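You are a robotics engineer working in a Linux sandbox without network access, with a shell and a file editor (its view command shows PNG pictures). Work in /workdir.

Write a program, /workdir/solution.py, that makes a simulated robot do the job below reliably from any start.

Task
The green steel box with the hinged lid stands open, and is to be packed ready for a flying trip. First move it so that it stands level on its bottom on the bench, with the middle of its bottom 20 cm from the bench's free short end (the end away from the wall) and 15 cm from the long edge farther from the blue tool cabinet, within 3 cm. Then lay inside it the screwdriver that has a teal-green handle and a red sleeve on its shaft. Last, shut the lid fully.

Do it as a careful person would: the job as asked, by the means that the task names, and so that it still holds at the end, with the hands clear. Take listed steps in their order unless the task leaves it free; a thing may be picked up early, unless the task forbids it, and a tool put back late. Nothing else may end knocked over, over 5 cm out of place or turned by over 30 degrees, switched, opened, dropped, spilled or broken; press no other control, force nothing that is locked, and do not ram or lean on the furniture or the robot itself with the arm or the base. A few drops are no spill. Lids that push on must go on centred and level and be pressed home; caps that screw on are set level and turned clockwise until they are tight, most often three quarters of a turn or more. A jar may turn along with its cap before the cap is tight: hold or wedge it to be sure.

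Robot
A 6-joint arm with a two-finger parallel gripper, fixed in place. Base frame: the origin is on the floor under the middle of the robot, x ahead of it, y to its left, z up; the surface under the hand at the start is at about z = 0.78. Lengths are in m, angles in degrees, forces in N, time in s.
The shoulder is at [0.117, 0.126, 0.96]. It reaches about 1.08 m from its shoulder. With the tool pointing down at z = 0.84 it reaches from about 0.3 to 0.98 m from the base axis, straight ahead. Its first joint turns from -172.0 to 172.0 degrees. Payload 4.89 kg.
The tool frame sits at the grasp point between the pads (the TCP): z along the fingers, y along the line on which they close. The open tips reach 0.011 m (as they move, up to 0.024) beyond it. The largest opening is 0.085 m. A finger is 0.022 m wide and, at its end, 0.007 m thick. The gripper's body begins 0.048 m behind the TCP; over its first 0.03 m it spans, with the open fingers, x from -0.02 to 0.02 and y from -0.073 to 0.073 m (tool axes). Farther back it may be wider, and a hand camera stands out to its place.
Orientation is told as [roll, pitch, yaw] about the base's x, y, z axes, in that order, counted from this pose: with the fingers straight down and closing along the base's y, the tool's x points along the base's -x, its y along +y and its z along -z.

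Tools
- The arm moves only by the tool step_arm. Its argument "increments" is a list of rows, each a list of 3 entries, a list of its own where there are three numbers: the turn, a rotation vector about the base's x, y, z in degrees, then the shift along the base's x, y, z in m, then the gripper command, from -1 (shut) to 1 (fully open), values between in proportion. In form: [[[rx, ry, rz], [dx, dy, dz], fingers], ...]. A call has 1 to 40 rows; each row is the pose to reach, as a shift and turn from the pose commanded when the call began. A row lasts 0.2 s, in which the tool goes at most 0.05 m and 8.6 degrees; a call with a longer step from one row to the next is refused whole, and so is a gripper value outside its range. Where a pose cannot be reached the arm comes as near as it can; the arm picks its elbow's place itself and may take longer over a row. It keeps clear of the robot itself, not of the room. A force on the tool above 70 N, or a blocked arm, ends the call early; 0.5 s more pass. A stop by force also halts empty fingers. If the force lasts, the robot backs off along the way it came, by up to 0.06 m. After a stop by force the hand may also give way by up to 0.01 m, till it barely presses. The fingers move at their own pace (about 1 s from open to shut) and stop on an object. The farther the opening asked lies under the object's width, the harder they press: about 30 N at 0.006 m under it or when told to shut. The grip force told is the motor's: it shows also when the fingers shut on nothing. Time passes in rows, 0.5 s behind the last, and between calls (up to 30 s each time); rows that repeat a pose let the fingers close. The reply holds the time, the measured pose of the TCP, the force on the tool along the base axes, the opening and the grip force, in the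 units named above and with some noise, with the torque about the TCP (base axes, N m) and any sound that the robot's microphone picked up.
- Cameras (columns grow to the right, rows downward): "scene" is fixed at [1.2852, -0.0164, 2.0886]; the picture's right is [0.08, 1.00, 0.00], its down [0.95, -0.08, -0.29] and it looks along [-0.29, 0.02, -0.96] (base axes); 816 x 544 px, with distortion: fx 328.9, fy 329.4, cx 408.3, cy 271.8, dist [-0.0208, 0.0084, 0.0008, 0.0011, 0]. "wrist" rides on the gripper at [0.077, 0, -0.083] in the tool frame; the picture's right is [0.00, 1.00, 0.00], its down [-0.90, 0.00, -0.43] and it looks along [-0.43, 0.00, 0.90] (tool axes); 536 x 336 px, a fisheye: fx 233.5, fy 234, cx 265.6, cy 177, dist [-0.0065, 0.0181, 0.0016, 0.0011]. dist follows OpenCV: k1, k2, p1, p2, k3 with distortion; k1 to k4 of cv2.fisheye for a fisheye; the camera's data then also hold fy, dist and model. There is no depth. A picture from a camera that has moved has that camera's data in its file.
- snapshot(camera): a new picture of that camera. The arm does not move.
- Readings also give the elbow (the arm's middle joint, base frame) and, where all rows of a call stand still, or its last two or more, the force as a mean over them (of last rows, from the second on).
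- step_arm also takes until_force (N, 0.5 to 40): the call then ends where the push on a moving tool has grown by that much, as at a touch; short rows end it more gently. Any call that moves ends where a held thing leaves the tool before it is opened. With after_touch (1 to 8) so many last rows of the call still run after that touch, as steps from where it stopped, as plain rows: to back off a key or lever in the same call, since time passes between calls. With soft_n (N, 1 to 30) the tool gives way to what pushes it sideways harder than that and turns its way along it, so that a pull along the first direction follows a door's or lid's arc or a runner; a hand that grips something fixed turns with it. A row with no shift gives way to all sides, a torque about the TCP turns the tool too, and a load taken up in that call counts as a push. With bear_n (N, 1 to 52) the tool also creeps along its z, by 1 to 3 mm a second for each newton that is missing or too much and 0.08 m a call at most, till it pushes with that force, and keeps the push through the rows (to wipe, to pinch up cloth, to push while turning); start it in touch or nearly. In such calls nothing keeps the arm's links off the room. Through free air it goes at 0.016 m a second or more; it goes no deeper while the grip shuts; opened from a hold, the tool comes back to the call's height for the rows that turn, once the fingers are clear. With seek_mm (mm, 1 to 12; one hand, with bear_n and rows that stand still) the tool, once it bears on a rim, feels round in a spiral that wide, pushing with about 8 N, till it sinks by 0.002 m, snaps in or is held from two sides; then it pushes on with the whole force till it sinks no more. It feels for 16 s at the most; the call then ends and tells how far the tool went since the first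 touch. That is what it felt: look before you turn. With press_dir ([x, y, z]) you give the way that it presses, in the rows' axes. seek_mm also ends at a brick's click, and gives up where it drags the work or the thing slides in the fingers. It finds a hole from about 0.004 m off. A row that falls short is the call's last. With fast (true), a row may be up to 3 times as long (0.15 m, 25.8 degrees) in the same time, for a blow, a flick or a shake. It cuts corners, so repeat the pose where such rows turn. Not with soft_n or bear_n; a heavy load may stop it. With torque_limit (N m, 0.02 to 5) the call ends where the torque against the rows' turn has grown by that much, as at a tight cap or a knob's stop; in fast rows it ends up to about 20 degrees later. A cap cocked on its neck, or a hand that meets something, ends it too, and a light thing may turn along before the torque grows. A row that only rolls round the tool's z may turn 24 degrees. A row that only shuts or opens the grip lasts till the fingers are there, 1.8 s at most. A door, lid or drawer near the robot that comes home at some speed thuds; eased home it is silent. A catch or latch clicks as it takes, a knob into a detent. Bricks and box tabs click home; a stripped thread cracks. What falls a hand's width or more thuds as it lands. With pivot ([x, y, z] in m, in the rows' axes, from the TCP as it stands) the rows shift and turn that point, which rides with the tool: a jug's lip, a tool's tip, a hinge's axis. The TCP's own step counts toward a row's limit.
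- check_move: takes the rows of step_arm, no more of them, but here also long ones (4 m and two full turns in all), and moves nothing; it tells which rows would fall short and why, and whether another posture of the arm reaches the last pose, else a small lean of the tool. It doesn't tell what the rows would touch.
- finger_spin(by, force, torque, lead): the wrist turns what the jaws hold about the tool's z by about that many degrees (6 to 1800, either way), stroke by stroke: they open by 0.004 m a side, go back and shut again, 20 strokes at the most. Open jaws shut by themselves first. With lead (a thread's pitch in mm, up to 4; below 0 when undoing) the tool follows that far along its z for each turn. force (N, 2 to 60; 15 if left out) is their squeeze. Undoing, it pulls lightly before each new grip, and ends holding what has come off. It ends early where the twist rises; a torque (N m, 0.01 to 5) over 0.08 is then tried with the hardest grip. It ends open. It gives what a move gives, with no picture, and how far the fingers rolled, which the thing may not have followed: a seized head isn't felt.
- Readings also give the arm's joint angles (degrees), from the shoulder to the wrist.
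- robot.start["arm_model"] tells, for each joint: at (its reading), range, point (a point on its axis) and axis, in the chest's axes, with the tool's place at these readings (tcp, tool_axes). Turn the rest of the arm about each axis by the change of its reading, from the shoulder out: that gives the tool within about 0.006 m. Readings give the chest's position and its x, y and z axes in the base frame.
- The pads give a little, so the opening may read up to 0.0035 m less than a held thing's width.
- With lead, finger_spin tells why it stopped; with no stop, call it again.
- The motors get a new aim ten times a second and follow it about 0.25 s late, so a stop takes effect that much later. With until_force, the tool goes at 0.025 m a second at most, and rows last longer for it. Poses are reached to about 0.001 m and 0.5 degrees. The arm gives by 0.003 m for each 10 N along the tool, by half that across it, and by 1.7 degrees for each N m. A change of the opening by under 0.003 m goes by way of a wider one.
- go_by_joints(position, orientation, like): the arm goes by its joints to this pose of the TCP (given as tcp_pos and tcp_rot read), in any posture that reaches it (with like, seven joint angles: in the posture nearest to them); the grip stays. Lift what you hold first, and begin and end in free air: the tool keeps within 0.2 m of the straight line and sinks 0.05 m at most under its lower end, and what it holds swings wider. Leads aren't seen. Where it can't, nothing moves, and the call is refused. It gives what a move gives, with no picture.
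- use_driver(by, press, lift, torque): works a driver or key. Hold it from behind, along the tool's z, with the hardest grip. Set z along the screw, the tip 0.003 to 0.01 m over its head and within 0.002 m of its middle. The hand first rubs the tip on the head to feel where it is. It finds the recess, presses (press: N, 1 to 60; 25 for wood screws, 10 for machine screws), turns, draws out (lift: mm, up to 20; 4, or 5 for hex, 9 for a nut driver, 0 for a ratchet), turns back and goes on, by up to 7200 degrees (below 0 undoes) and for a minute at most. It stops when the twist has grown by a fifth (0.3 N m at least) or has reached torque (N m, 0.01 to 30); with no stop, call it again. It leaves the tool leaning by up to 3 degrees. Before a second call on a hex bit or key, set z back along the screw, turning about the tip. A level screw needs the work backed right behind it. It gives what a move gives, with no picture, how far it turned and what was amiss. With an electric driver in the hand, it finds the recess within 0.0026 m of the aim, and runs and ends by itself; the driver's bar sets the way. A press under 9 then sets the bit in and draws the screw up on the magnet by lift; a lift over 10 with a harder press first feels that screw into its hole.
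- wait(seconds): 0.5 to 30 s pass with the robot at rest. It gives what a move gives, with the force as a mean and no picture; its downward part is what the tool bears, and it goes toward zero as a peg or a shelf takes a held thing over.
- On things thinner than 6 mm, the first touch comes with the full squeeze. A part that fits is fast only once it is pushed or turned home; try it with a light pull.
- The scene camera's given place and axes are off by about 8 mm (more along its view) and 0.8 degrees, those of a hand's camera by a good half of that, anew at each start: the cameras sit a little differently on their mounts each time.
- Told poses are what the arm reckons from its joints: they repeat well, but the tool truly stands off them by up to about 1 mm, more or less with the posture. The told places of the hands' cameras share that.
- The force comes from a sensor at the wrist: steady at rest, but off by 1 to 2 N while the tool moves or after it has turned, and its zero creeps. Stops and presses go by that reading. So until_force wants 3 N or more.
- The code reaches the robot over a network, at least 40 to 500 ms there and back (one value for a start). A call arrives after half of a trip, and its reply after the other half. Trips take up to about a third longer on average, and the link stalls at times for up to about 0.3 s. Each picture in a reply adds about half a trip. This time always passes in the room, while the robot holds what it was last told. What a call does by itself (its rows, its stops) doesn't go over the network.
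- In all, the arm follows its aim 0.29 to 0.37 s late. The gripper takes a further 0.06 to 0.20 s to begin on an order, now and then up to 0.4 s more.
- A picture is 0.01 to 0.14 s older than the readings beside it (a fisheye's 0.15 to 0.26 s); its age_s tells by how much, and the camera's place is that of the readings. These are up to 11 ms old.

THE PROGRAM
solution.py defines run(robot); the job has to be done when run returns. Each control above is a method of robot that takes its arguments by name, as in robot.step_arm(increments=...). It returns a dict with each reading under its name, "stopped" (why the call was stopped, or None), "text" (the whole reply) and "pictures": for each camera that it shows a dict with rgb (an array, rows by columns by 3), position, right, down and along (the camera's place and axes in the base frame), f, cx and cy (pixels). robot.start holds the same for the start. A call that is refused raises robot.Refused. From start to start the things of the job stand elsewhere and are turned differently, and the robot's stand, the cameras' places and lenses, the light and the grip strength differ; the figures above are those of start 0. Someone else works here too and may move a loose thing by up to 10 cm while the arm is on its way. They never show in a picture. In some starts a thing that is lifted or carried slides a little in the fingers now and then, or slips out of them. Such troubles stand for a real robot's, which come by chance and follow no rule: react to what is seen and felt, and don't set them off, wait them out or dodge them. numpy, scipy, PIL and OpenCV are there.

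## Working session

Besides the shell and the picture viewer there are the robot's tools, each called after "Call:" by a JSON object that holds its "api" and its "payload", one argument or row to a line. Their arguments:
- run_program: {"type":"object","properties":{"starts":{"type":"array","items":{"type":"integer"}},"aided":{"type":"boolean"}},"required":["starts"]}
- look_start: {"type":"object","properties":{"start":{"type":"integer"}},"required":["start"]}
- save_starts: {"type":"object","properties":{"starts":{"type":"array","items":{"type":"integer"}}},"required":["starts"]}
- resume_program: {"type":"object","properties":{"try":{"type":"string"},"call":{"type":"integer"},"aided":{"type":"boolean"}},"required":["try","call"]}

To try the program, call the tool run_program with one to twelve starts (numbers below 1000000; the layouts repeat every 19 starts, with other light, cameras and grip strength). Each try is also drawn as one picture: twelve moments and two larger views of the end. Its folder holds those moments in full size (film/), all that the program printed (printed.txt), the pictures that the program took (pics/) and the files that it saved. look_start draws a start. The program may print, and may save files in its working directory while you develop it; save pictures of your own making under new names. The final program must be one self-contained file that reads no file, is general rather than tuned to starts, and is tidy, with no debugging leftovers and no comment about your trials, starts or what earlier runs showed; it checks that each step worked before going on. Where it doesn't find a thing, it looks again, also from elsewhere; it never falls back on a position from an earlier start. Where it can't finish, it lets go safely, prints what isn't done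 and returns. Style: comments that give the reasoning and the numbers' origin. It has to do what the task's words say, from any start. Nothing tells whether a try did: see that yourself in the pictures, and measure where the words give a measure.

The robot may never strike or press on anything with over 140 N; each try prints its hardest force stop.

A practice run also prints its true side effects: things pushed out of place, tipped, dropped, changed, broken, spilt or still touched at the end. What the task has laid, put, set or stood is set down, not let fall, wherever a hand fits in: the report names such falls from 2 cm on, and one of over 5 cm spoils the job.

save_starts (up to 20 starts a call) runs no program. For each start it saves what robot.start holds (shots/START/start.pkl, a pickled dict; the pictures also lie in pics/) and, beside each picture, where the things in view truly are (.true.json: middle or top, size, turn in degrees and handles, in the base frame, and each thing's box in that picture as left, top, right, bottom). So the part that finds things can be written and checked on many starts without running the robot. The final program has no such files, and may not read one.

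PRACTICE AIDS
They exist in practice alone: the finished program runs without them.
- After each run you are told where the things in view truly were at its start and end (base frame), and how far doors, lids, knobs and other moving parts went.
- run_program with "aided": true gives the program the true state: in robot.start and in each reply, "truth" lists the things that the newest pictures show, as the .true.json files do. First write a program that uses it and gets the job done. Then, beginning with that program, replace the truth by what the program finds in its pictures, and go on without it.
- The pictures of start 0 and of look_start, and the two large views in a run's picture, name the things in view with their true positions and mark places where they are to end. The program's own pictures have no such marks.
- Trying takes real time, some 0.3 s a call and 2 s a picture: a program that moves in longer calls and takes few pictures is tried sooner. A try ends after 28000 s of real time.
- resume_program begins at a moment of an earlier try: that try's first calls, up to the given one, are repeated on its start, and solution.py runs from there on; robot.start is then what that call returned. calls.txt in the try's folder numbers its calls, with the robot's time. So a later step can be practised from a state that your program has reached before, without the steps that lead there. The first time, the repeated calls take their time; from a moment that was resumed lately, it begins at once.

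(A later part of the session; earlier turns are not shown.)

View /workdir/pics/sc_b.png

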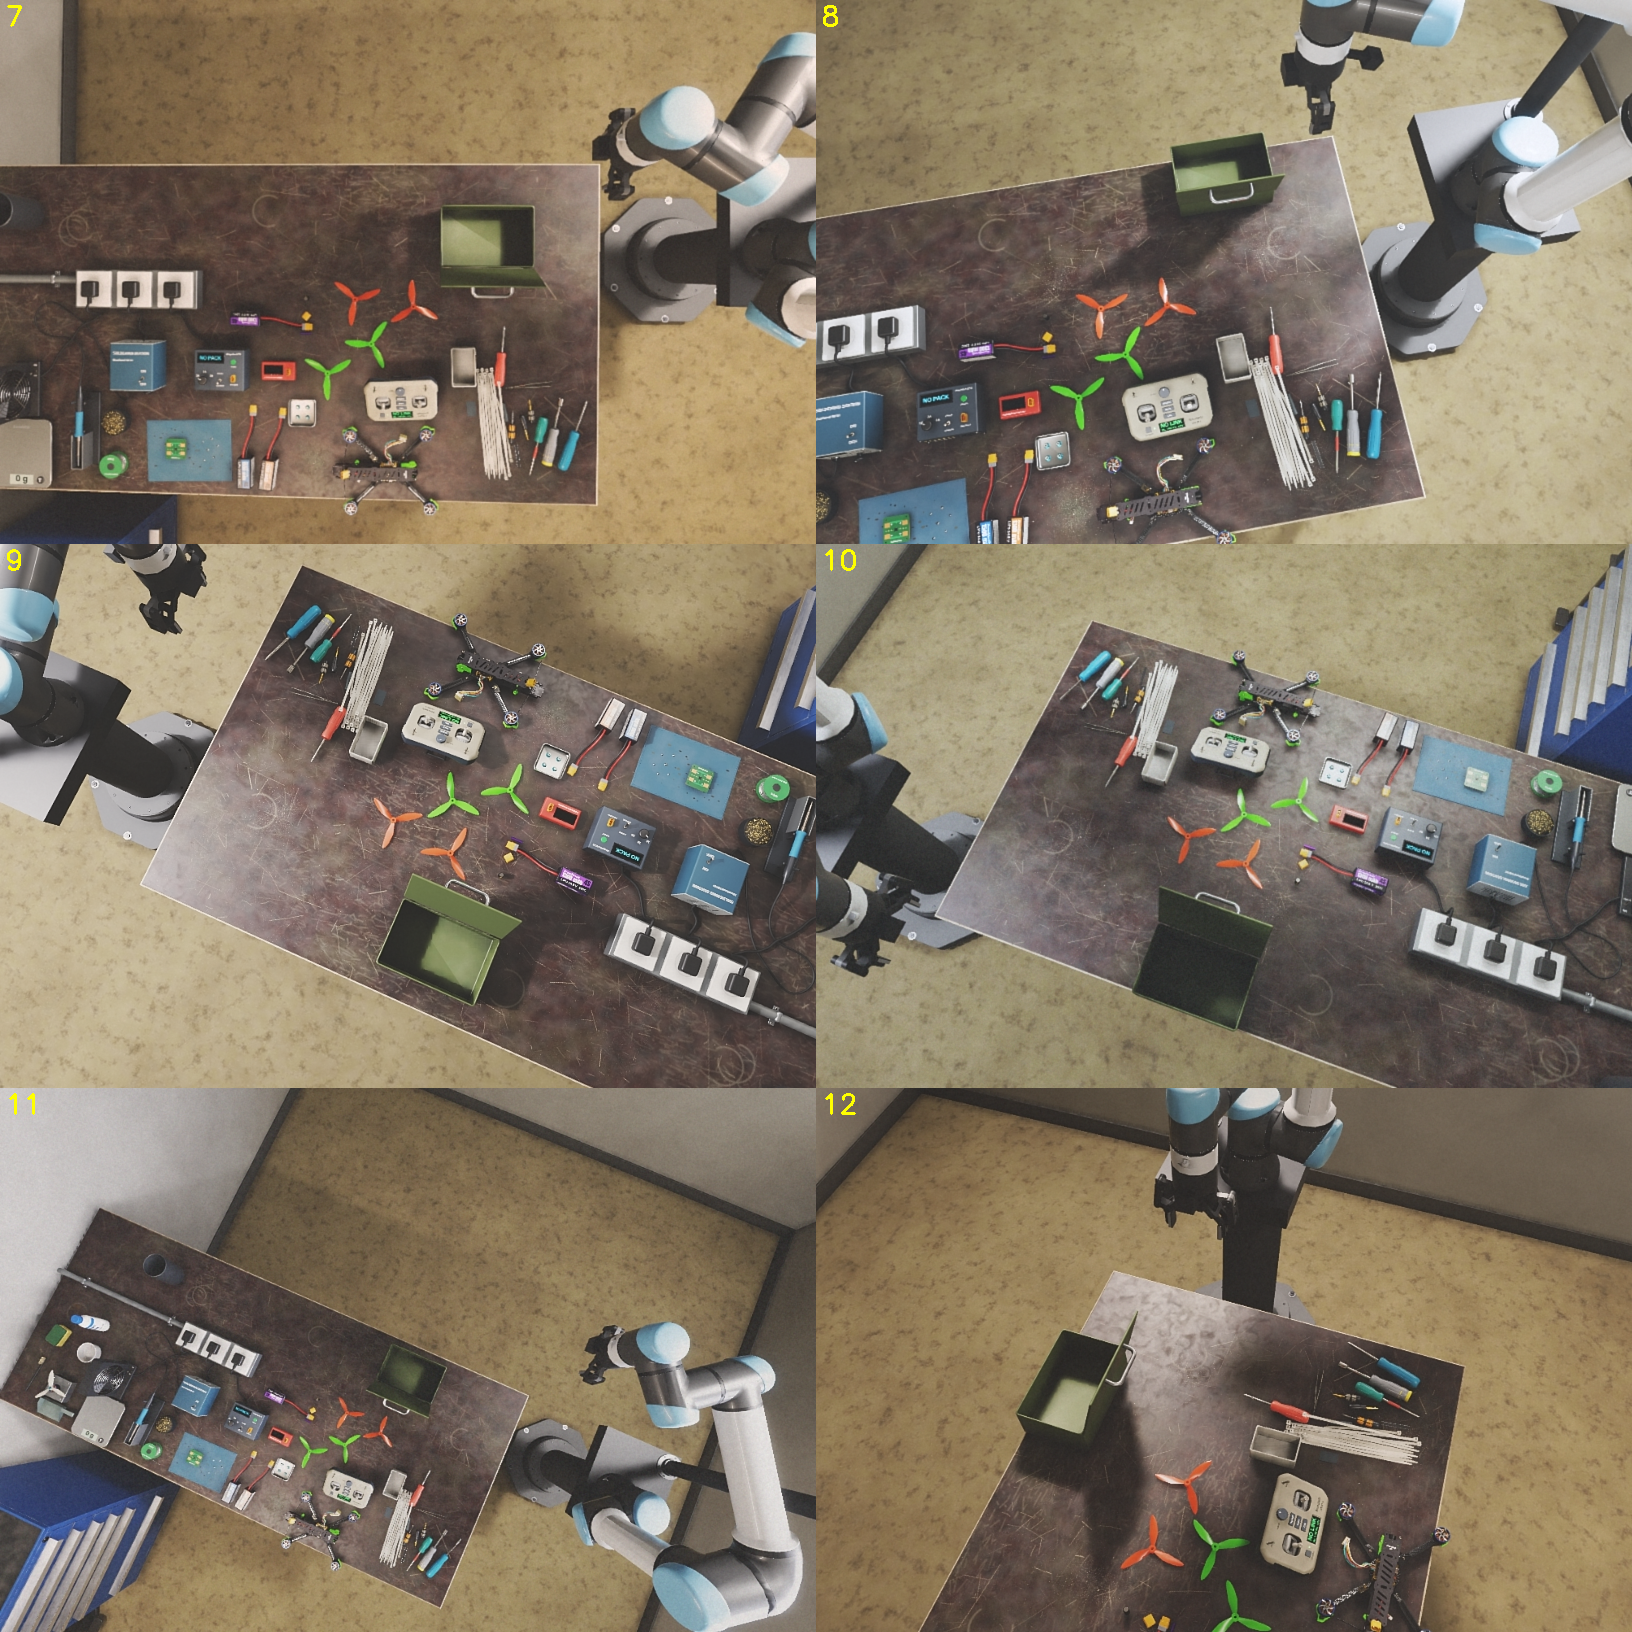

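View /workdir/pics/wr_a.png

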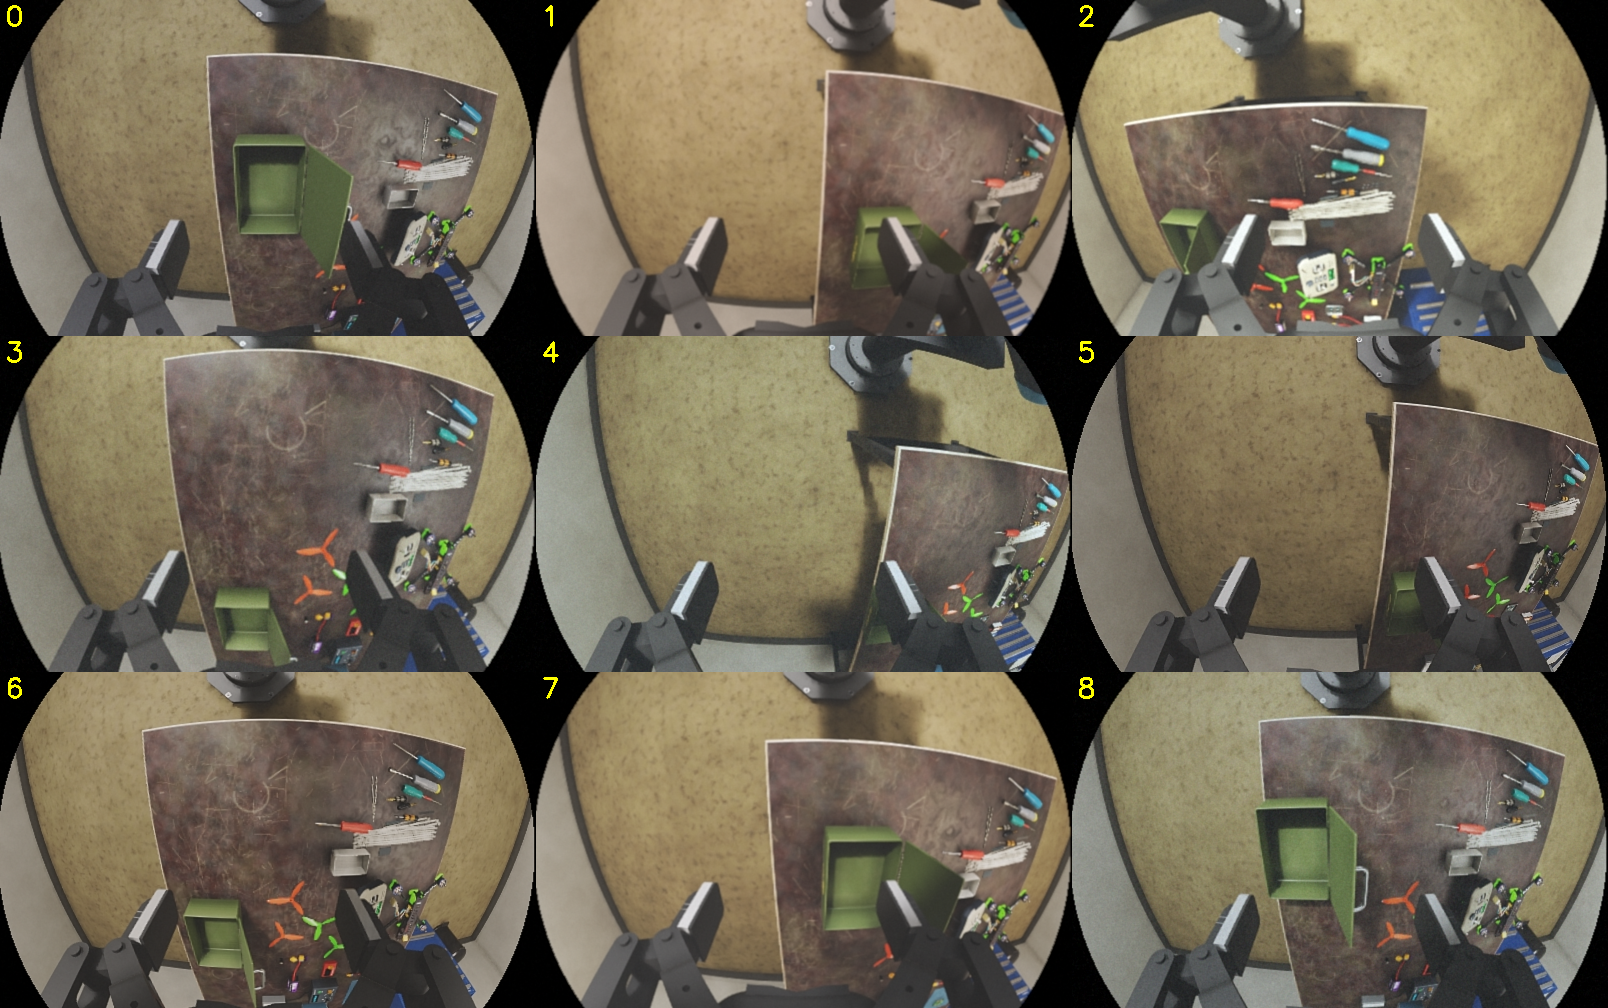

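```bash
cd /workdir; python3 -c "
import cv2,numpy as np
a=cv2.imread('shots/12/pics/000_scene.png'); b=cv2.imread('shots/8/pics/000_scene.png'); c=cv2.imread('shots/9/pics/000_scene.png'); d=cv2.imread('shots/18/pics/000_scene.png')
z=lambda im,x,y,w=200,h=150: cv2.resize(im[y:y+h,x:x+w],(800,600),interpolation=cv2.INTER_CUBIC)
cv2.imwrite('pics/z.png',np.vstack([np.hstack([z(a,450,235),z(a,160,215)]),np.hstack([z(b,420,350),z(c,350,320)])]))
"
```

```text
(no output)
```

View /workdir/pics/z.png

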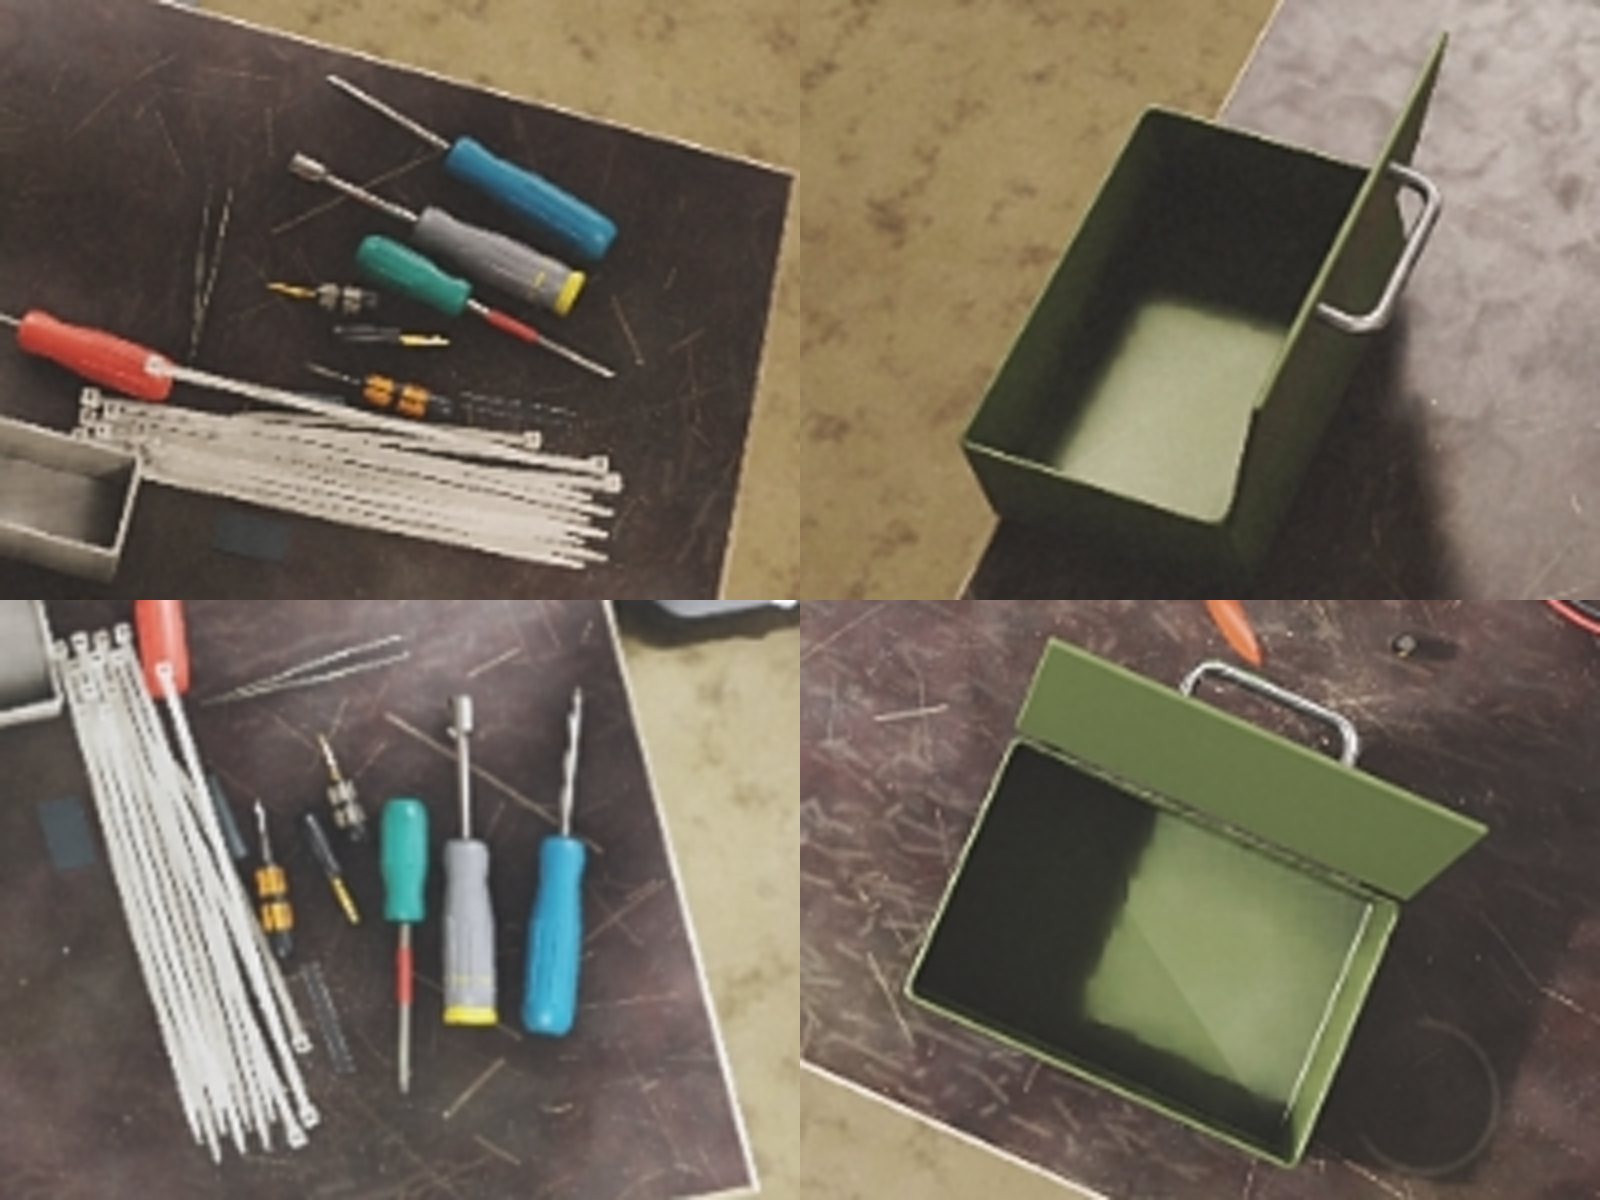

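Call:
{"api": "look_start", "payload": {
  "start": 18
}}

```text
time_s: 0.0
tcp_pos: [0.6307, 0.1173, 1.1201]
tcp_rot: [-0.1, -0.1, 0.0]
force: [0.0, 0.0, 0.0]
torque: [0.0, 0.0, 0.0]
opening: 0.0852
gripper_force: 0.0
joint angles: [-1.6, 10.2, 0.0, 82.2, 92.4, 90.1, -1.7]
elbow: [0.135, 0.0049, 1.378]
chest position: [0.0, -0.0, 0.9599]
chest axes: [[1.0, 0.0, 0.0], [0.0, 1.0, 0.0], [0.0, 0.0, 1.0]]
pictures: runs/002_start18/pics/000_scene.png, runs/002_start18/pics/000_wrist.png
```

View /workdir/runs/002_start18/pics/000_scene.png

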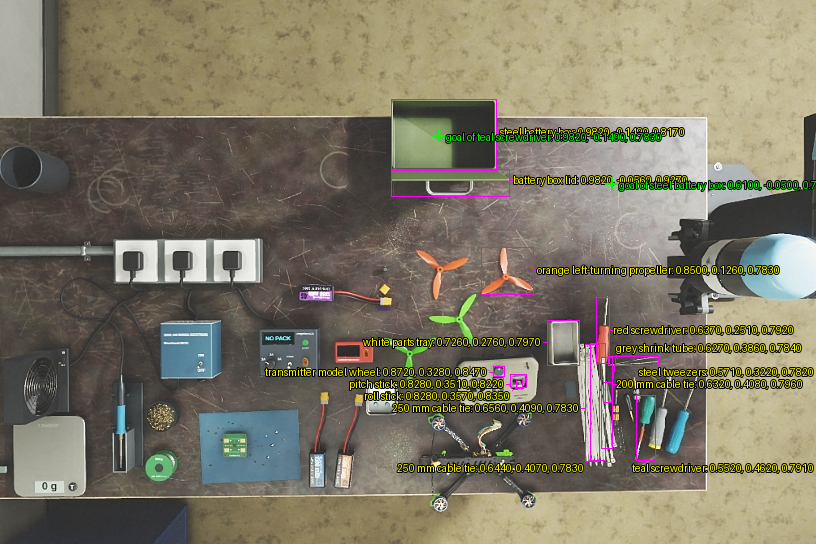

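```bash
cd /workdir; python3 -c "
import json
for s in (2,6,8,18,3):
    t=json.load(open(f'shots/{s}/pics/000_wrist.true.json'))
    print(s)
    for th in t['things']: print('   ',th)
" | cut -c1-260 | head -70; ls runs
```

```text
2
    {'name': 'steel battery box', 'centre': [0.778, -0.021, 0.817], 'size': [0.21, 0.14, 0.075], 'yaw': 0.0, 'tilt': 0, 'foot_top_z': [0.78, 0.855], 'box': [86, 207, 153, 281]}
    {'name': 'bare bench edge', 'top': [1.03, -0.075, 0.78], 'size': [1.16, 0.25], 'yaw': 180.0}
    {'name': 'teal screwdriver', 'centre': [0.552, 0.462, 0.791], 'size': [0.139, 0.026, 0.022], 'yaw': 77.0, 'tilt': 0, 'foot_top_z': [0.78, 0.802], 'box': [259, 159, 320, 177]}
    {'name': 'steel battery box', 'top': [0.778, -0.021, 0.783], 'size': [0.196, 0.126], 'yaw': 0.0}
    {'name': 'battery box lid', 'centre': [0.778, 0.072, 0.927], 'handles': [[0.778, 0.109, 0.961]], 'moves': 'turns', 'axis': [-1.0, 0.0, 0.0], 'pivot': [0.778, 0.05, 0.856], 'now': 105.0, 'shut_open': [0.0, 105.0], 'box': [107, 224, 143, 278]}
    {'name': 'blue screwdriver', 'centre': [0.465, 0.433, 0.792], 'size': [0.169, 0.028, 0.024], 'yaw': -109.0, 'tilt': 0, 'foot_top_z': [0.78, 0.804], 'box': [241, 119, 318, 150]}
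    {'name': 'grey nut driver', 'centre': [0.512, 0.424, 0.792], 'size': [0.154, 0.028, 0.024], 'yaw': -102.0, 'tilt': 0, 'foot_top_z': [0.78, 0.804], 'box': [239, 144, 312, 166]}
    {'name': 'striped hex driver', 'centre': [0.566, 0.381, 0.787], 'size': [0.056, 0.015, 0.013], 'yaw': -82.0, 'tilt': 0, 'foot_top_z': [0.78, 0.793], 'box': [244, 171, 268, 178]}
    {'name': 'black hex driver', 'centre': [0.58, 0.419, 0.787], 'size': [0.058, 0.015, 0.013], 'yaw': 105.0, 'tilt': 0, 'foot_top_z': [0.78, 0.793], 'box': [258, 177, 285, 186]}
    {'name': 'steel tweezers', 'centre': [0.571, 0.322, 0.782], 'size': [0.11, 0.011, 0.004], 'yaw': -174.0, 'tilt': 0, 'foot_top_z': [0.78, 0.784], 'box': [223, 154, 234, 197]}
    {'name': 'orange precision screwdriver', 'centre': [0.61, 0.419, 0.787], 'size': [0.077, 0.015, 0.013], 'yaw': -92.0, 'tilt': 0, 'foot_top_z': [0.78, 0.793], 'box': [256, 190, 288, 196]}
    {'name': '200 mm cable tie', 'centre': [0.632, 0.407, 0.796], 'size': [0.203, 0.007, 0.006], 'yaw': 97.0, 'tilt': 7, 'foot_top_z': [0.782, 0.81], 'box': [224, 195, 307, 211]}
    {'name': 'grey shrink tube', 'centre': [0.627, 0.385, 0.784], 'size': [0.042, 0.01, 0.008], 'yaw': 102.0, 'tilt': 0, 'foot_top_z': [0.78, 0.788], 'box': [248, 195, 267, 201]}
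6
    {'name': 'steel battery box', 'centre': [0.949, -0.067, 0.817], 'size': [0.21, 0.14, 0.075], 'yaw': 0.0, 'tilt': 0, 'foot_top_z': [0.78, 0.855], 'box': [182, 226, 244, 297]}
    {'name': 'bare bench edge', 'top': [1.03, -0.075, 0.78], 'size': [1.16, 0.25], 'yaw': 180.0}
    {'name': 'teal screwdriver', 'centre': [0.552, 0.462, 0.791], 'size': [0.139, 0.026, 0.022], 'yaw': 77.0, 'tilt': 0, 'foot_top_z': [0.78, 0.802], 'box': [400, 112, 442, 133]}
    {'name': 'steel battery box', 'top': [0.949, -0.067, 0.783], 'size': [0.196, 0.126], 'yaw': 0.0}
    {'name': 'battery box lid', 'centre': [0.949, 0.026, 0.927], 'handles': [[0.949, 0.064, 0.961]], 'moves': 'turns', 'axis': [-1.0, 0.0, 0.0], 'pivot': [0.949, 0.005, 0.856], 'now': 105.0, 'shut_open': [0.0, 105.0], 'box': [239, 246, 266, 336]}
8
    {'name': 'steel battery box', 'centre': [0.631, -0.129, 0.817], 'size': [0.21, 0.14, 0.075], 'yaw': 0.0, 'tilt': 0, 'foot_top_z': [0.78, 0.855], 'box': [183, 126, 258, 228]}
    {'name': 'bare bench edge', 'top': [0.98, -0.075, 0.78], 'size': [1.16, 0.25], 'yaw': -180.0}
    {'name': 'teal screwdriver', 'centre': [0.502, 0.462, 0.791], 'size': [0.139, 0.026, 0.022], 'yaw': 77.0, 'tilt': 0, 'foot_top_z': [0.78, 0.802], 'box': [438, 116, 472, 137]}
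    {'name': 'steel battery box', 'top': [0.631, -0.129, 0.783], 'size': [0.196, 0.126], 'yaw': 0.0}
    {'name': 'battery box lid', 'centre': [0.631, -0.036, 0.927], 'handles': [[0.631, 0.002, 0.961]], 'moves': 'turns', 'axis': [-1.0, 0.0, 0.0], 'pivot': [0.631, -0.057, 0.856], 'now': 105.0, 'shut_open': [0.0, 105.0], 'box': [256, 134, 297, 276]}
18
    {'name': 'steel battery box', 'centre': [0.982, -0.149, 0.817], 'size': [0.21, 0.14, 0.075], 'yaw': 0.0, 'tilt': 0, 'foot_top_z': [0.78, 0.855], 'box': [117, 221, 198, 303]}
    {'name': 'bare bench edge', 'top': [1.03, -0.075, 0.78], 'size': [1.16, 0.25], 'yaw': 180.0}
    {'name': 'teal screwdriver', 'centre': [0.552, 0.462, 0.791], 'size': [0.139, 0.026, 0.022], 'yaw': 77.0, 'tilt': 0, 'foot_top_z': [0.78, 0.802], 'box': [404, 73, 454, 104]}
    {'name': 'steel battery box', 'top': [0.982, -0.149, 0.783], 'size': [0.196, 0.126], 'yaw': 0.0}
    {'name': 'battery box lid', 'centre': [0.982, -0.056, 0.927], 'handles': [[0.982, -0.018, 0.961]], 'moves': 'turns', 'axis': [-1.0, 0.0, 0.0], 'pivot': [0.982, -0.077, 0.856], 'now': 105.0, 'shut_open': [0.0, 105.0], 'box': [164, 265, 205, 347]}
    {'name': 'red screwdriver', 'centre': [0.637, 0.251, 0.792], 'size': [0.139, 0.027, 0.023], 'yaw': -95.0, 'tilt': 0, 'foot_top_z': [0.78, 0.803], 'box': [299, 117, 372, 134]}
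    {'name': 'white parts tray', 'centre': [0.726, 0.276, 0.797], 'size': [0.056, 0.09, 0.034], 'yaw': -178.0, 'tilt': 0, 'foot_top_z': [0.78, 0.814], 'box': [320, 152, 370, 187]}
    {'name': 'orange left-turning propeller', 'centre': [0.85, 0.126, 0.783], 'size': [0.101, 0.111, 0.007], 'yaw': -81.0, 'tilt': 0, 'foot_top_z': [0.78, 0.787], 'box': [244, 195, 289, 235]}
    {'name': 'steel tweezers', 'centre': [0.571, 0.322, 0.782], 'size': [0.11, 0.011, 0.004], 'yaw': -174.0, 'tilt': 0, 'foot_top_z': [0.78, 0.784], 'box': [365, 61, 381, 120]}
    {'name': '200 mm cable tie', 'centre': [0.632, 0.408, 0.796], 'size': [0.203, 0.007, 0.006], 'yaw': 97.0, 'tilt': 7, 'foot_top_z': [0.782, 0.81], 'box': [365, 114, 442, 139]}
    {'name': 'transmitter model wheel', 'centre': [0.872, 0.328, 0.847], 'moves': 'turns', 'axis': [0.02, -0.41, -0.91], 'pivot': [0.872, 0.326, 0.843], 'now': -0.0, 'shut_open': [0.0, 360.0]}
    {'name': 'roll stick', 'centre': [0.828, 0.357, 0.835], 'moves': 'turns', 'axis': [0.05, -0.91, 0.41], 'pivot': [0.828, 0.351, 0.821], 'now': -0.0, 'shut_open': [0.0, 22.0], 'box': [372, 216, 382, 226]}
    {'name': 'pitch stick', 'centre': [0.828, 0.351, 0.822], 'handles': [[0.828, 0.359, 0.84]], 'moves': 'turns', 'axis': [1.0, 0.05, 0.0], 'pivot': [0.828, 0.351, 0.821], 'now': -0.1, 'shut_open': [0.0, 24.0], 'box': [369, 212, 379, 226]}
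    {'name': 'grey shrink tube', 'centre': [0.627, 0.386, 0.784], 'size': [0.042, 0.01, 0.008], 'yaw': 102.0, 'tilt': 0, 'foot_top_z': [0.78, 0.788], 'box': [387, 117, 407, 128]}
    {'name': '250 mm cable tie', 'centre': [0.644, 0.407, 0.783], 'size': [0.253, 0.009, 0.006], 'yaw': 96.0, 'tilt': 0, 'foot_top_z': [0.78, 0.786], 'box': [347, 120, 448, 143]}
    {'name': '250 mm cable tie', 'centre': [0.656, 0.409, 0.783], 'size': [0.253, 0.008, 0.006], 'yaw': 96.0, 'tilt': 0, 'foot_top_z': [0.78, 0.786], 'box': [348, 126, 447, 148]}
3
    {'name': 'steel battery box', 'centre': [1.073, -0.061, 0.817], 'size': [0.21, 0.14, 0.075], 'yaw': 0.0, 'tilt': 0, 'foot_top_z': [0.78, 0.855], 'box': [213, 250, 270, 314]}
    {'name': 'bare bench edge', 'top': [1.03, -0.075, 0.78], 'size': [1.16, 0.25], 'yaw': 180.0}
    {'name': 'teal screwdriver', 'centre': [0.552, 0.462, 0.791], 'size': [0.139, 0.026, 0.022], 'yaw': 77.0, 'tilt': 0, 'foot_top_z': [0.78, 0.802], 'box': [435, 90, 473, 115]}
    {'name': 'steel battery box', 'top': [1.073, -0.061, 0.783], 'size': [0.196, 0.126], 'yaw': 0.0}
    {'name': 'battery box lid', 'centre': [1.073, 0.032, 0.927], 'handles': [[1.073, 0.07, 0.961]], 'moves': 'turns', 'axis': [-1.0, 0.0, 0.0], 'pivot': [1.073, 0.011, 0.856], 'now': 105.0, 'shut_open': [0.0, 105.0], 'box': [269, 272, 300, 330]}
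002_start18
```

```bash
cd /workdir; cat > motion_x.py <<'E'
import numpy as np, cv2, math
from scipy.spatial.transform import Rotation as Rot
R0=np.diag([-1.,1,-1])
def ori(r=0,p=0,y=0): return Rot.from_euler('xyz',[r,p,y],degrees=True).as_matrix()@R0
class Arm:
    def __init__(s,robot):
        s.r=robot; s.last=robot.start; s.g=1.0 if robot.start['opening']>0.08 else -1
    @property
    def p(s): return np.array(s.last['tcp_pos'])
    @property
    def R(s): return ori(*s.last['tcp_rot'])
    def go(s,p=None,R=None,g=None,step=0.045,ang=8,hold=0,**k):
        p=s.p if p is None else np.array(p,float); R=s.R if R is None else R
        if g is not None: s.g=g
        d=p-s.p; rv=Rot.from_matrix(R@s.R.T).as_rotvec(degrees=True)
        n=max(1,math.ceil(np.linalg.norm(d)/step),math.ceil(np.linalg.norm(rv)/ang))
        rows=[[list(rv*i/n),list(d*i/n),s.g] for i in range(1,n+1)]
        rows+=[rows[-1]]*hold
        s.last=s.r.step_arm(increments=rows,**k)
        s.say(); return s.last
    def say(s):
        l=s.last
        print({k:l[k] for k in('time_s','tcp_pos','tcp_rot','force','torque','opening','gripper_force','stopped')},list(l.get('pictures',{})))
    def snap(s,c='wrist'):
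        s.last=s.r.snapshot(camera=c); return s.last
def thing(rep,name,key='centre'):
    for t in rep.get('truth',[]):
        if t['name']==name and key in t: return t
E
cat motion_x.py > solution.py; cat >> solution.py <<'E'
def run(robot):
    a=Arm(robot)
    b=np.array(thing(robot.start,'steel battery box')['centre']); sd=np.array(thing(robot.start,'teal screwdriver')['centre'])
    a.go([0.62,0.40,1.10],ori()); print(a.last['text'])
    a.snap(); print(a.last['text'])
    a.go([sd[0]-0.01,sd[1]-0.045,0.95],ori(0,0,77)); a.snap()
    a.go([sd[0]-0.01,sd[1]-0.045,0.86],ori(0,0,77),g=-0.2,hold=3); a.snap()
    a.go([sd[0]-0.01,sd[1]-0.045,1.1],ori(0,0,77),g=1)
    a.go([b[0],b[1],1.1],ori(0,0,0)); a.snap()
    a.go([b[0]-0.104,b[1],1.05],ori(0,0,90)); a.snap()
    a.go([b[0]-0.104,b[1],0.90],ori(0,0,90),g=-0.1); a.snap()
    a.go([b[0]-0.104,b[1],0.84],ori(0,0,90),until_force=8)
    a.go(g=-1); a.go(hold=3); print(a.last['text'])
    for i in range(4):
        a.go(a.p+[0,0,0.008],hold=3); a.snap('scene'); print(thing(a.last,'steel battery box'),thing(a.last,'battery box lid'))
    a.go([b[0]-0.104,b[1],0.841],step=0.005,hold=3)
    a.go(a.p+[-0.05,0,0],step=0.01); a.snap('scene'); print(thing(a.last,'steel battery box'))
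    a.go(a.p+[0,0.04,0],step=0.01); a.snap('scene'); print(thing(a.last,'steel battery box'))
    a.go(g=-0.1); a.go(a.p+[0,0,0.2]); a.snap('scene'); print(thing(a.last,'steel battery box'))
E
```

```text
(no output)
```

Call:
{"api": "run_program", "payload": {
  "starts": [0],
  "aided": true
}}

```text
start 0: the program crashed; ended at 3 s after 2 calls; force stops 0; side effects: none; picture: runs/003_start0/film.png
truly, at the start (base frame, m): steel battery box middle [0.732, -0.074, 0.817], turned 0.0 degrees; bare bench edge top [1.08, -0.075, 0.78], turned -180.0 degrees; teal screwdriver middle [0.602, 0.462, 0.791], turned 77.0 degrees; steel battery box top [0.732, -0.074, 0.783], turned 0.0 degrees; battery box lid middle [0.732, 0.019, 0.927], turned to 105.0 degrees (shut 0.0, open 105.0)
truly, at the end (base frame, m): steel battery box middle [0.732, -0.074, 0.817], turned 0.0 degrees; bare bench edge top [1.08, -0.075, 0.78], turned -180.0 degrees; teal screwdriver middle [0.602, 0.462, 0.791], turned 77.0 degrees; steel battery box top [0.732, -0.074, 0.783], turned 0.0 degrees; battery box lid middle [0.732, 0.019, 0.927], turned to 105.0 degrees (shut 0.0, open 105.0); 200 mm cable tie middle [0.682, 0.408, 0.796], turned 97.0 degrees; striped hex driver middle [0.616, 0.381, 0.787], turned -82.0 degrees; black hex driver middle [0.63, 0.419, 0.787], turned 105.0 degrees; grey nut driver middle [0.562, 0.424, 0.792], turned -102.0 degrees; orange precision screwdriver middle [0.66, 0.419, 0.787], turned -92.0 degrees; grey shrink tube middle [0.677, 0.386, 0.784], turned 102.0 degrees; 150 mm cable tie middle [0.676, 0.428, 0.783], turned -77.0 degrees; steel tweezers middle [0.621, 0.322, 0.782], turned -174.0 degrees; 250 mm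 cable tie middle [0.694, 0.407, 0.783], turned 96.0 degrees; blue screwdriver middle [0.515, 0.433, 0.792], turned -109.0 degrees; 200 mm cable tie middle [0.684, 0.437, 0.784], turned -78.0 degrees
truly, parts that move: battery box lid turns from 0 (shut) to 105 (open) degrees: 105 at the start, 105 to 105 on the way, 105 at the end
{'time_s': 3.2, 'tcp_pos': [0.6197, 0.4008, 1.0996], 'tcp_rot': [-0.2, 0.0, 0.0], 'force': [-0.1, -0.6, -0.1], 'torque': [0.07, -0.04, -0.01], 'opening': 0.085, 'gripper_force': 0.0, 'stopped': None} []
time_s: 3.2
tcp_pos: [0.6197, 0.4008, 1.0996]
tcp_rot: [-0.2, 0.0, 0.0]
force: [-0.1, -0.6, -0.1]
torque: [0.07, -0.04, -0.01]
opening: 0.085
gripper_force: 0.0
joint angles: [24.4, 25.6, 0.0, 64.6, 90.1, 90.2, 24.4]
elbow: [0.2239, 0.082, 1.3432]
joints allow a turn about the tool's z of: [150.0, -200.0]
chest position: [0.0001, -0.0001, 0.9601]
chest axes: [[1.0, 0.0001, 0.0], [-0.0001, 1.0, 0.0001], [0.0, -0.0001, 1.0]]
taken
Traceback (most recent call last):
  File "solution.py", line 34, in run
    a.go([sd[0]-0.01,sd[1]-0.045,0.95],ori(0,0,77)); a.snap()
    ~~~~^^^^^^^^^^^^^^^^^^^^^^^^^^^^^^^^^^^^^^^^^^^
  File "solution.py", line 15, in go
    d=p-s.p; rv=Rot.from_matrix(R@s.R.T).as_rotvec(degrees=True)
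        ^^^
  File "solution.py", line 9, in p
    def p(s): return np.array(s.last['tcp_pos'])
                              ~~~~~~^^^^^^^^^^^
KeyError: 'tcp_pos'
```

```bash
cd /workdir; sed -i 's/s.last=s.r.snapshot(camera=c); return s.last/s.pic=s.r.snapshot(camera=c); return s.pic/' motion_x.py solution.py; sed -i "s/thing(a.last/thing(a.pic/g; s/a.snap(); print(a.last\['text'\])/a.snap(); print(a.pic.keys())/" solution.py; tail -22 solution.py
```

```text
def thing(rep,name,key='centre'):
    for t in rep.get('truth',[]):
        if t['name']==name and key in t: return t
def run(robot):
    a=Arm(robot)
    b=np.array(thing(robot.start,'steel battery box')['centre']); sd=np.array(thing(robot.start,'teal screwdriver')['centre'])
    a.go([0.62,0.40,1.10],ori()); print(a.last['text'])
    a.snap(); print(a.pic.keys())
    a.go([sd[0]-0.01,sd[1]-0.045,0.95],ori(0,0,77)); a.snap()
    a.go([sd[0]-0.01,sd[1]-0.045,0.86],ori(0,0,77),g=-0.2,hold=3); a.snap()
    a.go([sd[0]-0.01,sd[1]-0.045,1.1],ori(0,0,77),g=1)
    a.go([b[0],b[1],1.1],ori(0,0,0)); a.snap()
    a.go([b[0]-0.104,b[1],1.05],ori(0,0,90)); a.snap()
    a.go([b[0]-0.104,b[1],0.90],ori(0,0,90),g=-0.1); a.snap()
    a.go([b[0]-0.104,b[1],0.84],ori(0,0,90),until_force=8)
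    a.go(g=-1); a.go(hold=3); print(a.last['text'])
    for i in range(4):
        a.go(a.p+[0,0,0.008],hold=3); a.snap('scene'); print(thing(a.pic,'steel battery box'),thing(a.pic,'battery box lid'))
    a.go([b[0]-0.104,b[1],0.841],step=0.005,hold=3)
    a.go(a.p+[-0.05,0,0],step=0.01); a.snap('scene'); print(thing(a.pic,'steel battery box'))
    a.go(a.p+[0,0.04,0],step=0.01); a.snap('scene'); print(thing(a.pic,'steel battery box'))
    a.go(g=-0.1); a.go(a.p+[0,0,0.2]); a.snap('scene'); print(thing(a.pic,'steel battery box'))
```

Call:
{"api": "run_program", "payload": {
  "starts": [0],
  "aided": true
}}

```text
start 0: the program ran to its end; ended at 41 s after 32 calls; force stops 0; side effects: none; picture: runs/004_start0/film.png
truly, at the start (base frame, m): steel battery box middle [0.732, -0.074, 0.817], turned 0.0 degrees; bare bench edge top [1.08, -0.075, 0.78], turned -180.0 degrees; teal screwdriver middle [0.602, 0.462, 0.791], turned 77.0 degrees; steel battery box top [0.732, -0.074, 0.783], turned 0.0 degrees; battery box lid middle [0.732, 0.019, 0.927], turned to 105.0 degrees (shut 0.0, open 105.0)
truly, at the end (base frame, m): steel battery box middle [0.682, -0.067, 0.817], turned 0.0 degrees; bare bench edge top [1.08, -0.075, 0.78], turned -180.0 degrees; teal screwdriver middle [0.602, 0.462, 0.791], turned 77.0 degrees; steel battery box top [0.682, -0.067, 0.783], turned 0.0 degrees; battery box lid middle [0.682, 0.027, 0.927], turned to 105.0 degrees (shut 0.0, open 105.0); red screwdriver middle [0.687, 0.251, 0.792], turned -95.0 degrees; steel tweezers middle [0.621, 0.322, 0.782], turned -174.0 degrees; orange left-turning propeller middle [0.9, 0.126, 0.783], turned -81.0 degrees; white parts tray middle [0.776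, 0.276, 0.797], turned -178.0 degrees
truly, parts that move: battery box lid turns from 0 (shut) to 105 (open) degrees: 105 at the start, 105 to 105 on the way, 105 at the end
: [-0.1, -0.2, -7.2], 'torque': [0.1, 0.72, -0.02], 'opening': 0.0031, 'gripper_force': 25.9, 'stopped': None} []
{'name': 'steel battery box', 'centre': [0.73, -0.106, 0.839], 'size': [0.21, 0.14, 0.075], 'yaw': 0.0, 'tilt': 1, 'foot_top_z': [0.8, 0.879]} {'name': 'battery box lid', 'centre': [0.733, -0.012, 0.949], 'handles': [[0.733, 0.025, 0.983]], 'moves': 'turns', 'axis': [-1.0, 0.0, 0.02], 'pivot': [0.731, -0.034, 0.878], 'now': 105.0, 'shut_open': [0.0, 105.0]}
{'time_s': 31.1, 'tcp_pos': [0.6276, -0.0733, 0.872], 'tcp_rot': [0.1, -0.1, 89.7], 'force': [-0.4, 0.1, -7.0], 'torque': [0.07, 0.7, -0.02], 'opening': 0.0031, 'gripper_force': 26.0, 'stopped': None} []
{'name': 'steel battery box', 'centre': [0.731, -0.106, 0.848], 'size': [0.21, 0.14, 0.075], 'yaw': 0.0, 'tilt': 1, 'foot_top_z': [0.809, 0.887]} {'name': 'battery box lid', 'centre': [0.733, -0.013, 0.957], 'handles': [[0.734, 0.025, 0.991]], 'moves': 'turns', 'axis': [-1.0, 0.0, 0.02], 'pivot': [0.732, -0.034, 0.887], 'now': 105.0, 'shut_open': [0.0, 105.0]}
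{'time_s': 33.9, 'tcp_pos': [0.6279, -0.0742, 0.8408], 'tcp_rot': [-0.4, -0.1, 89.7], 'force': [0.2, 0.8, -5.6], 'torque': [-0.01, 0.47, 0.06], 'opening': 0.0031, 'gripper_force': 25.6, 'stopped': None} []
{'time_s': 35.8, 'tcp_pos': [0.578, -0.074, 0.841], 'tcp_rot': [-0.3, -0.1, 89.7], 'force': [0.9, 0.4, -5.6], 'torque': [0.09, 0.61, 0.02], 'opening': 0.0027, 'gripper_force': 25.9, 'stopped': None} []
{'name': 'steel battery box', 'centre': [0.682, -0.107, 0.818], 'size': [0.21, 0.14, 0.075], 'yaw': 0.0, 'tilt': 0, 'foot_top_z': [0.78, 0.857]}
{'time_s': 37.4, 'tcp_pos': [0.5779, -0.0345, 0.8412], 'tcp_rot': [-0.2, -0.1, 89.8], 'force': [0.3, 0.4, -5.2], 'torque': [-0.07, 0.38, 0.04], 'opening': 0.0027, 'gripper_force': 26.0, 'stopped': None} []
{'name': 'steel battery box', 'centre': [0.682, -0.067, 0.818], 'size': [0.21, 0.14, 0.075], 'yaw': 0.0, 'tilt': 0, 'foot_top_z': [0.78, 0.857]}
{'time_s': 39.0, 'tcp_pos': [0.5778, -0.0345, 0.8408], 'tcp_rot': [-0.3, -0.1, 89.8], 'force': [0.1, -0.3, 0.6], 'torque': [0.03, 0.0, -0.02], 'opening': 0.0378, 'gripper_force': 0.1, 'stopped': None} []
{'time_s': 40.9, 'tcp_pos': [0.5776, -0.0341, 1.0411], 'tcp_rot': [-0.2, -0.1, 89.8], 'force': [-0.3, 0.0, 0.2], 'torque': [0.02, -0.04, -0.04], 'opening': 0.0378, 'gripper_force': 0.0, 'stopped': None} []
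{'name': 'steel battery box', 'centre': [0.682, -0.067, 0.817], 'size': [0.21, 0.14, 0.075], 'yaw': 0.0, 'tilt': 0, 'foot_top_z': [0.78, 0.855]}
```

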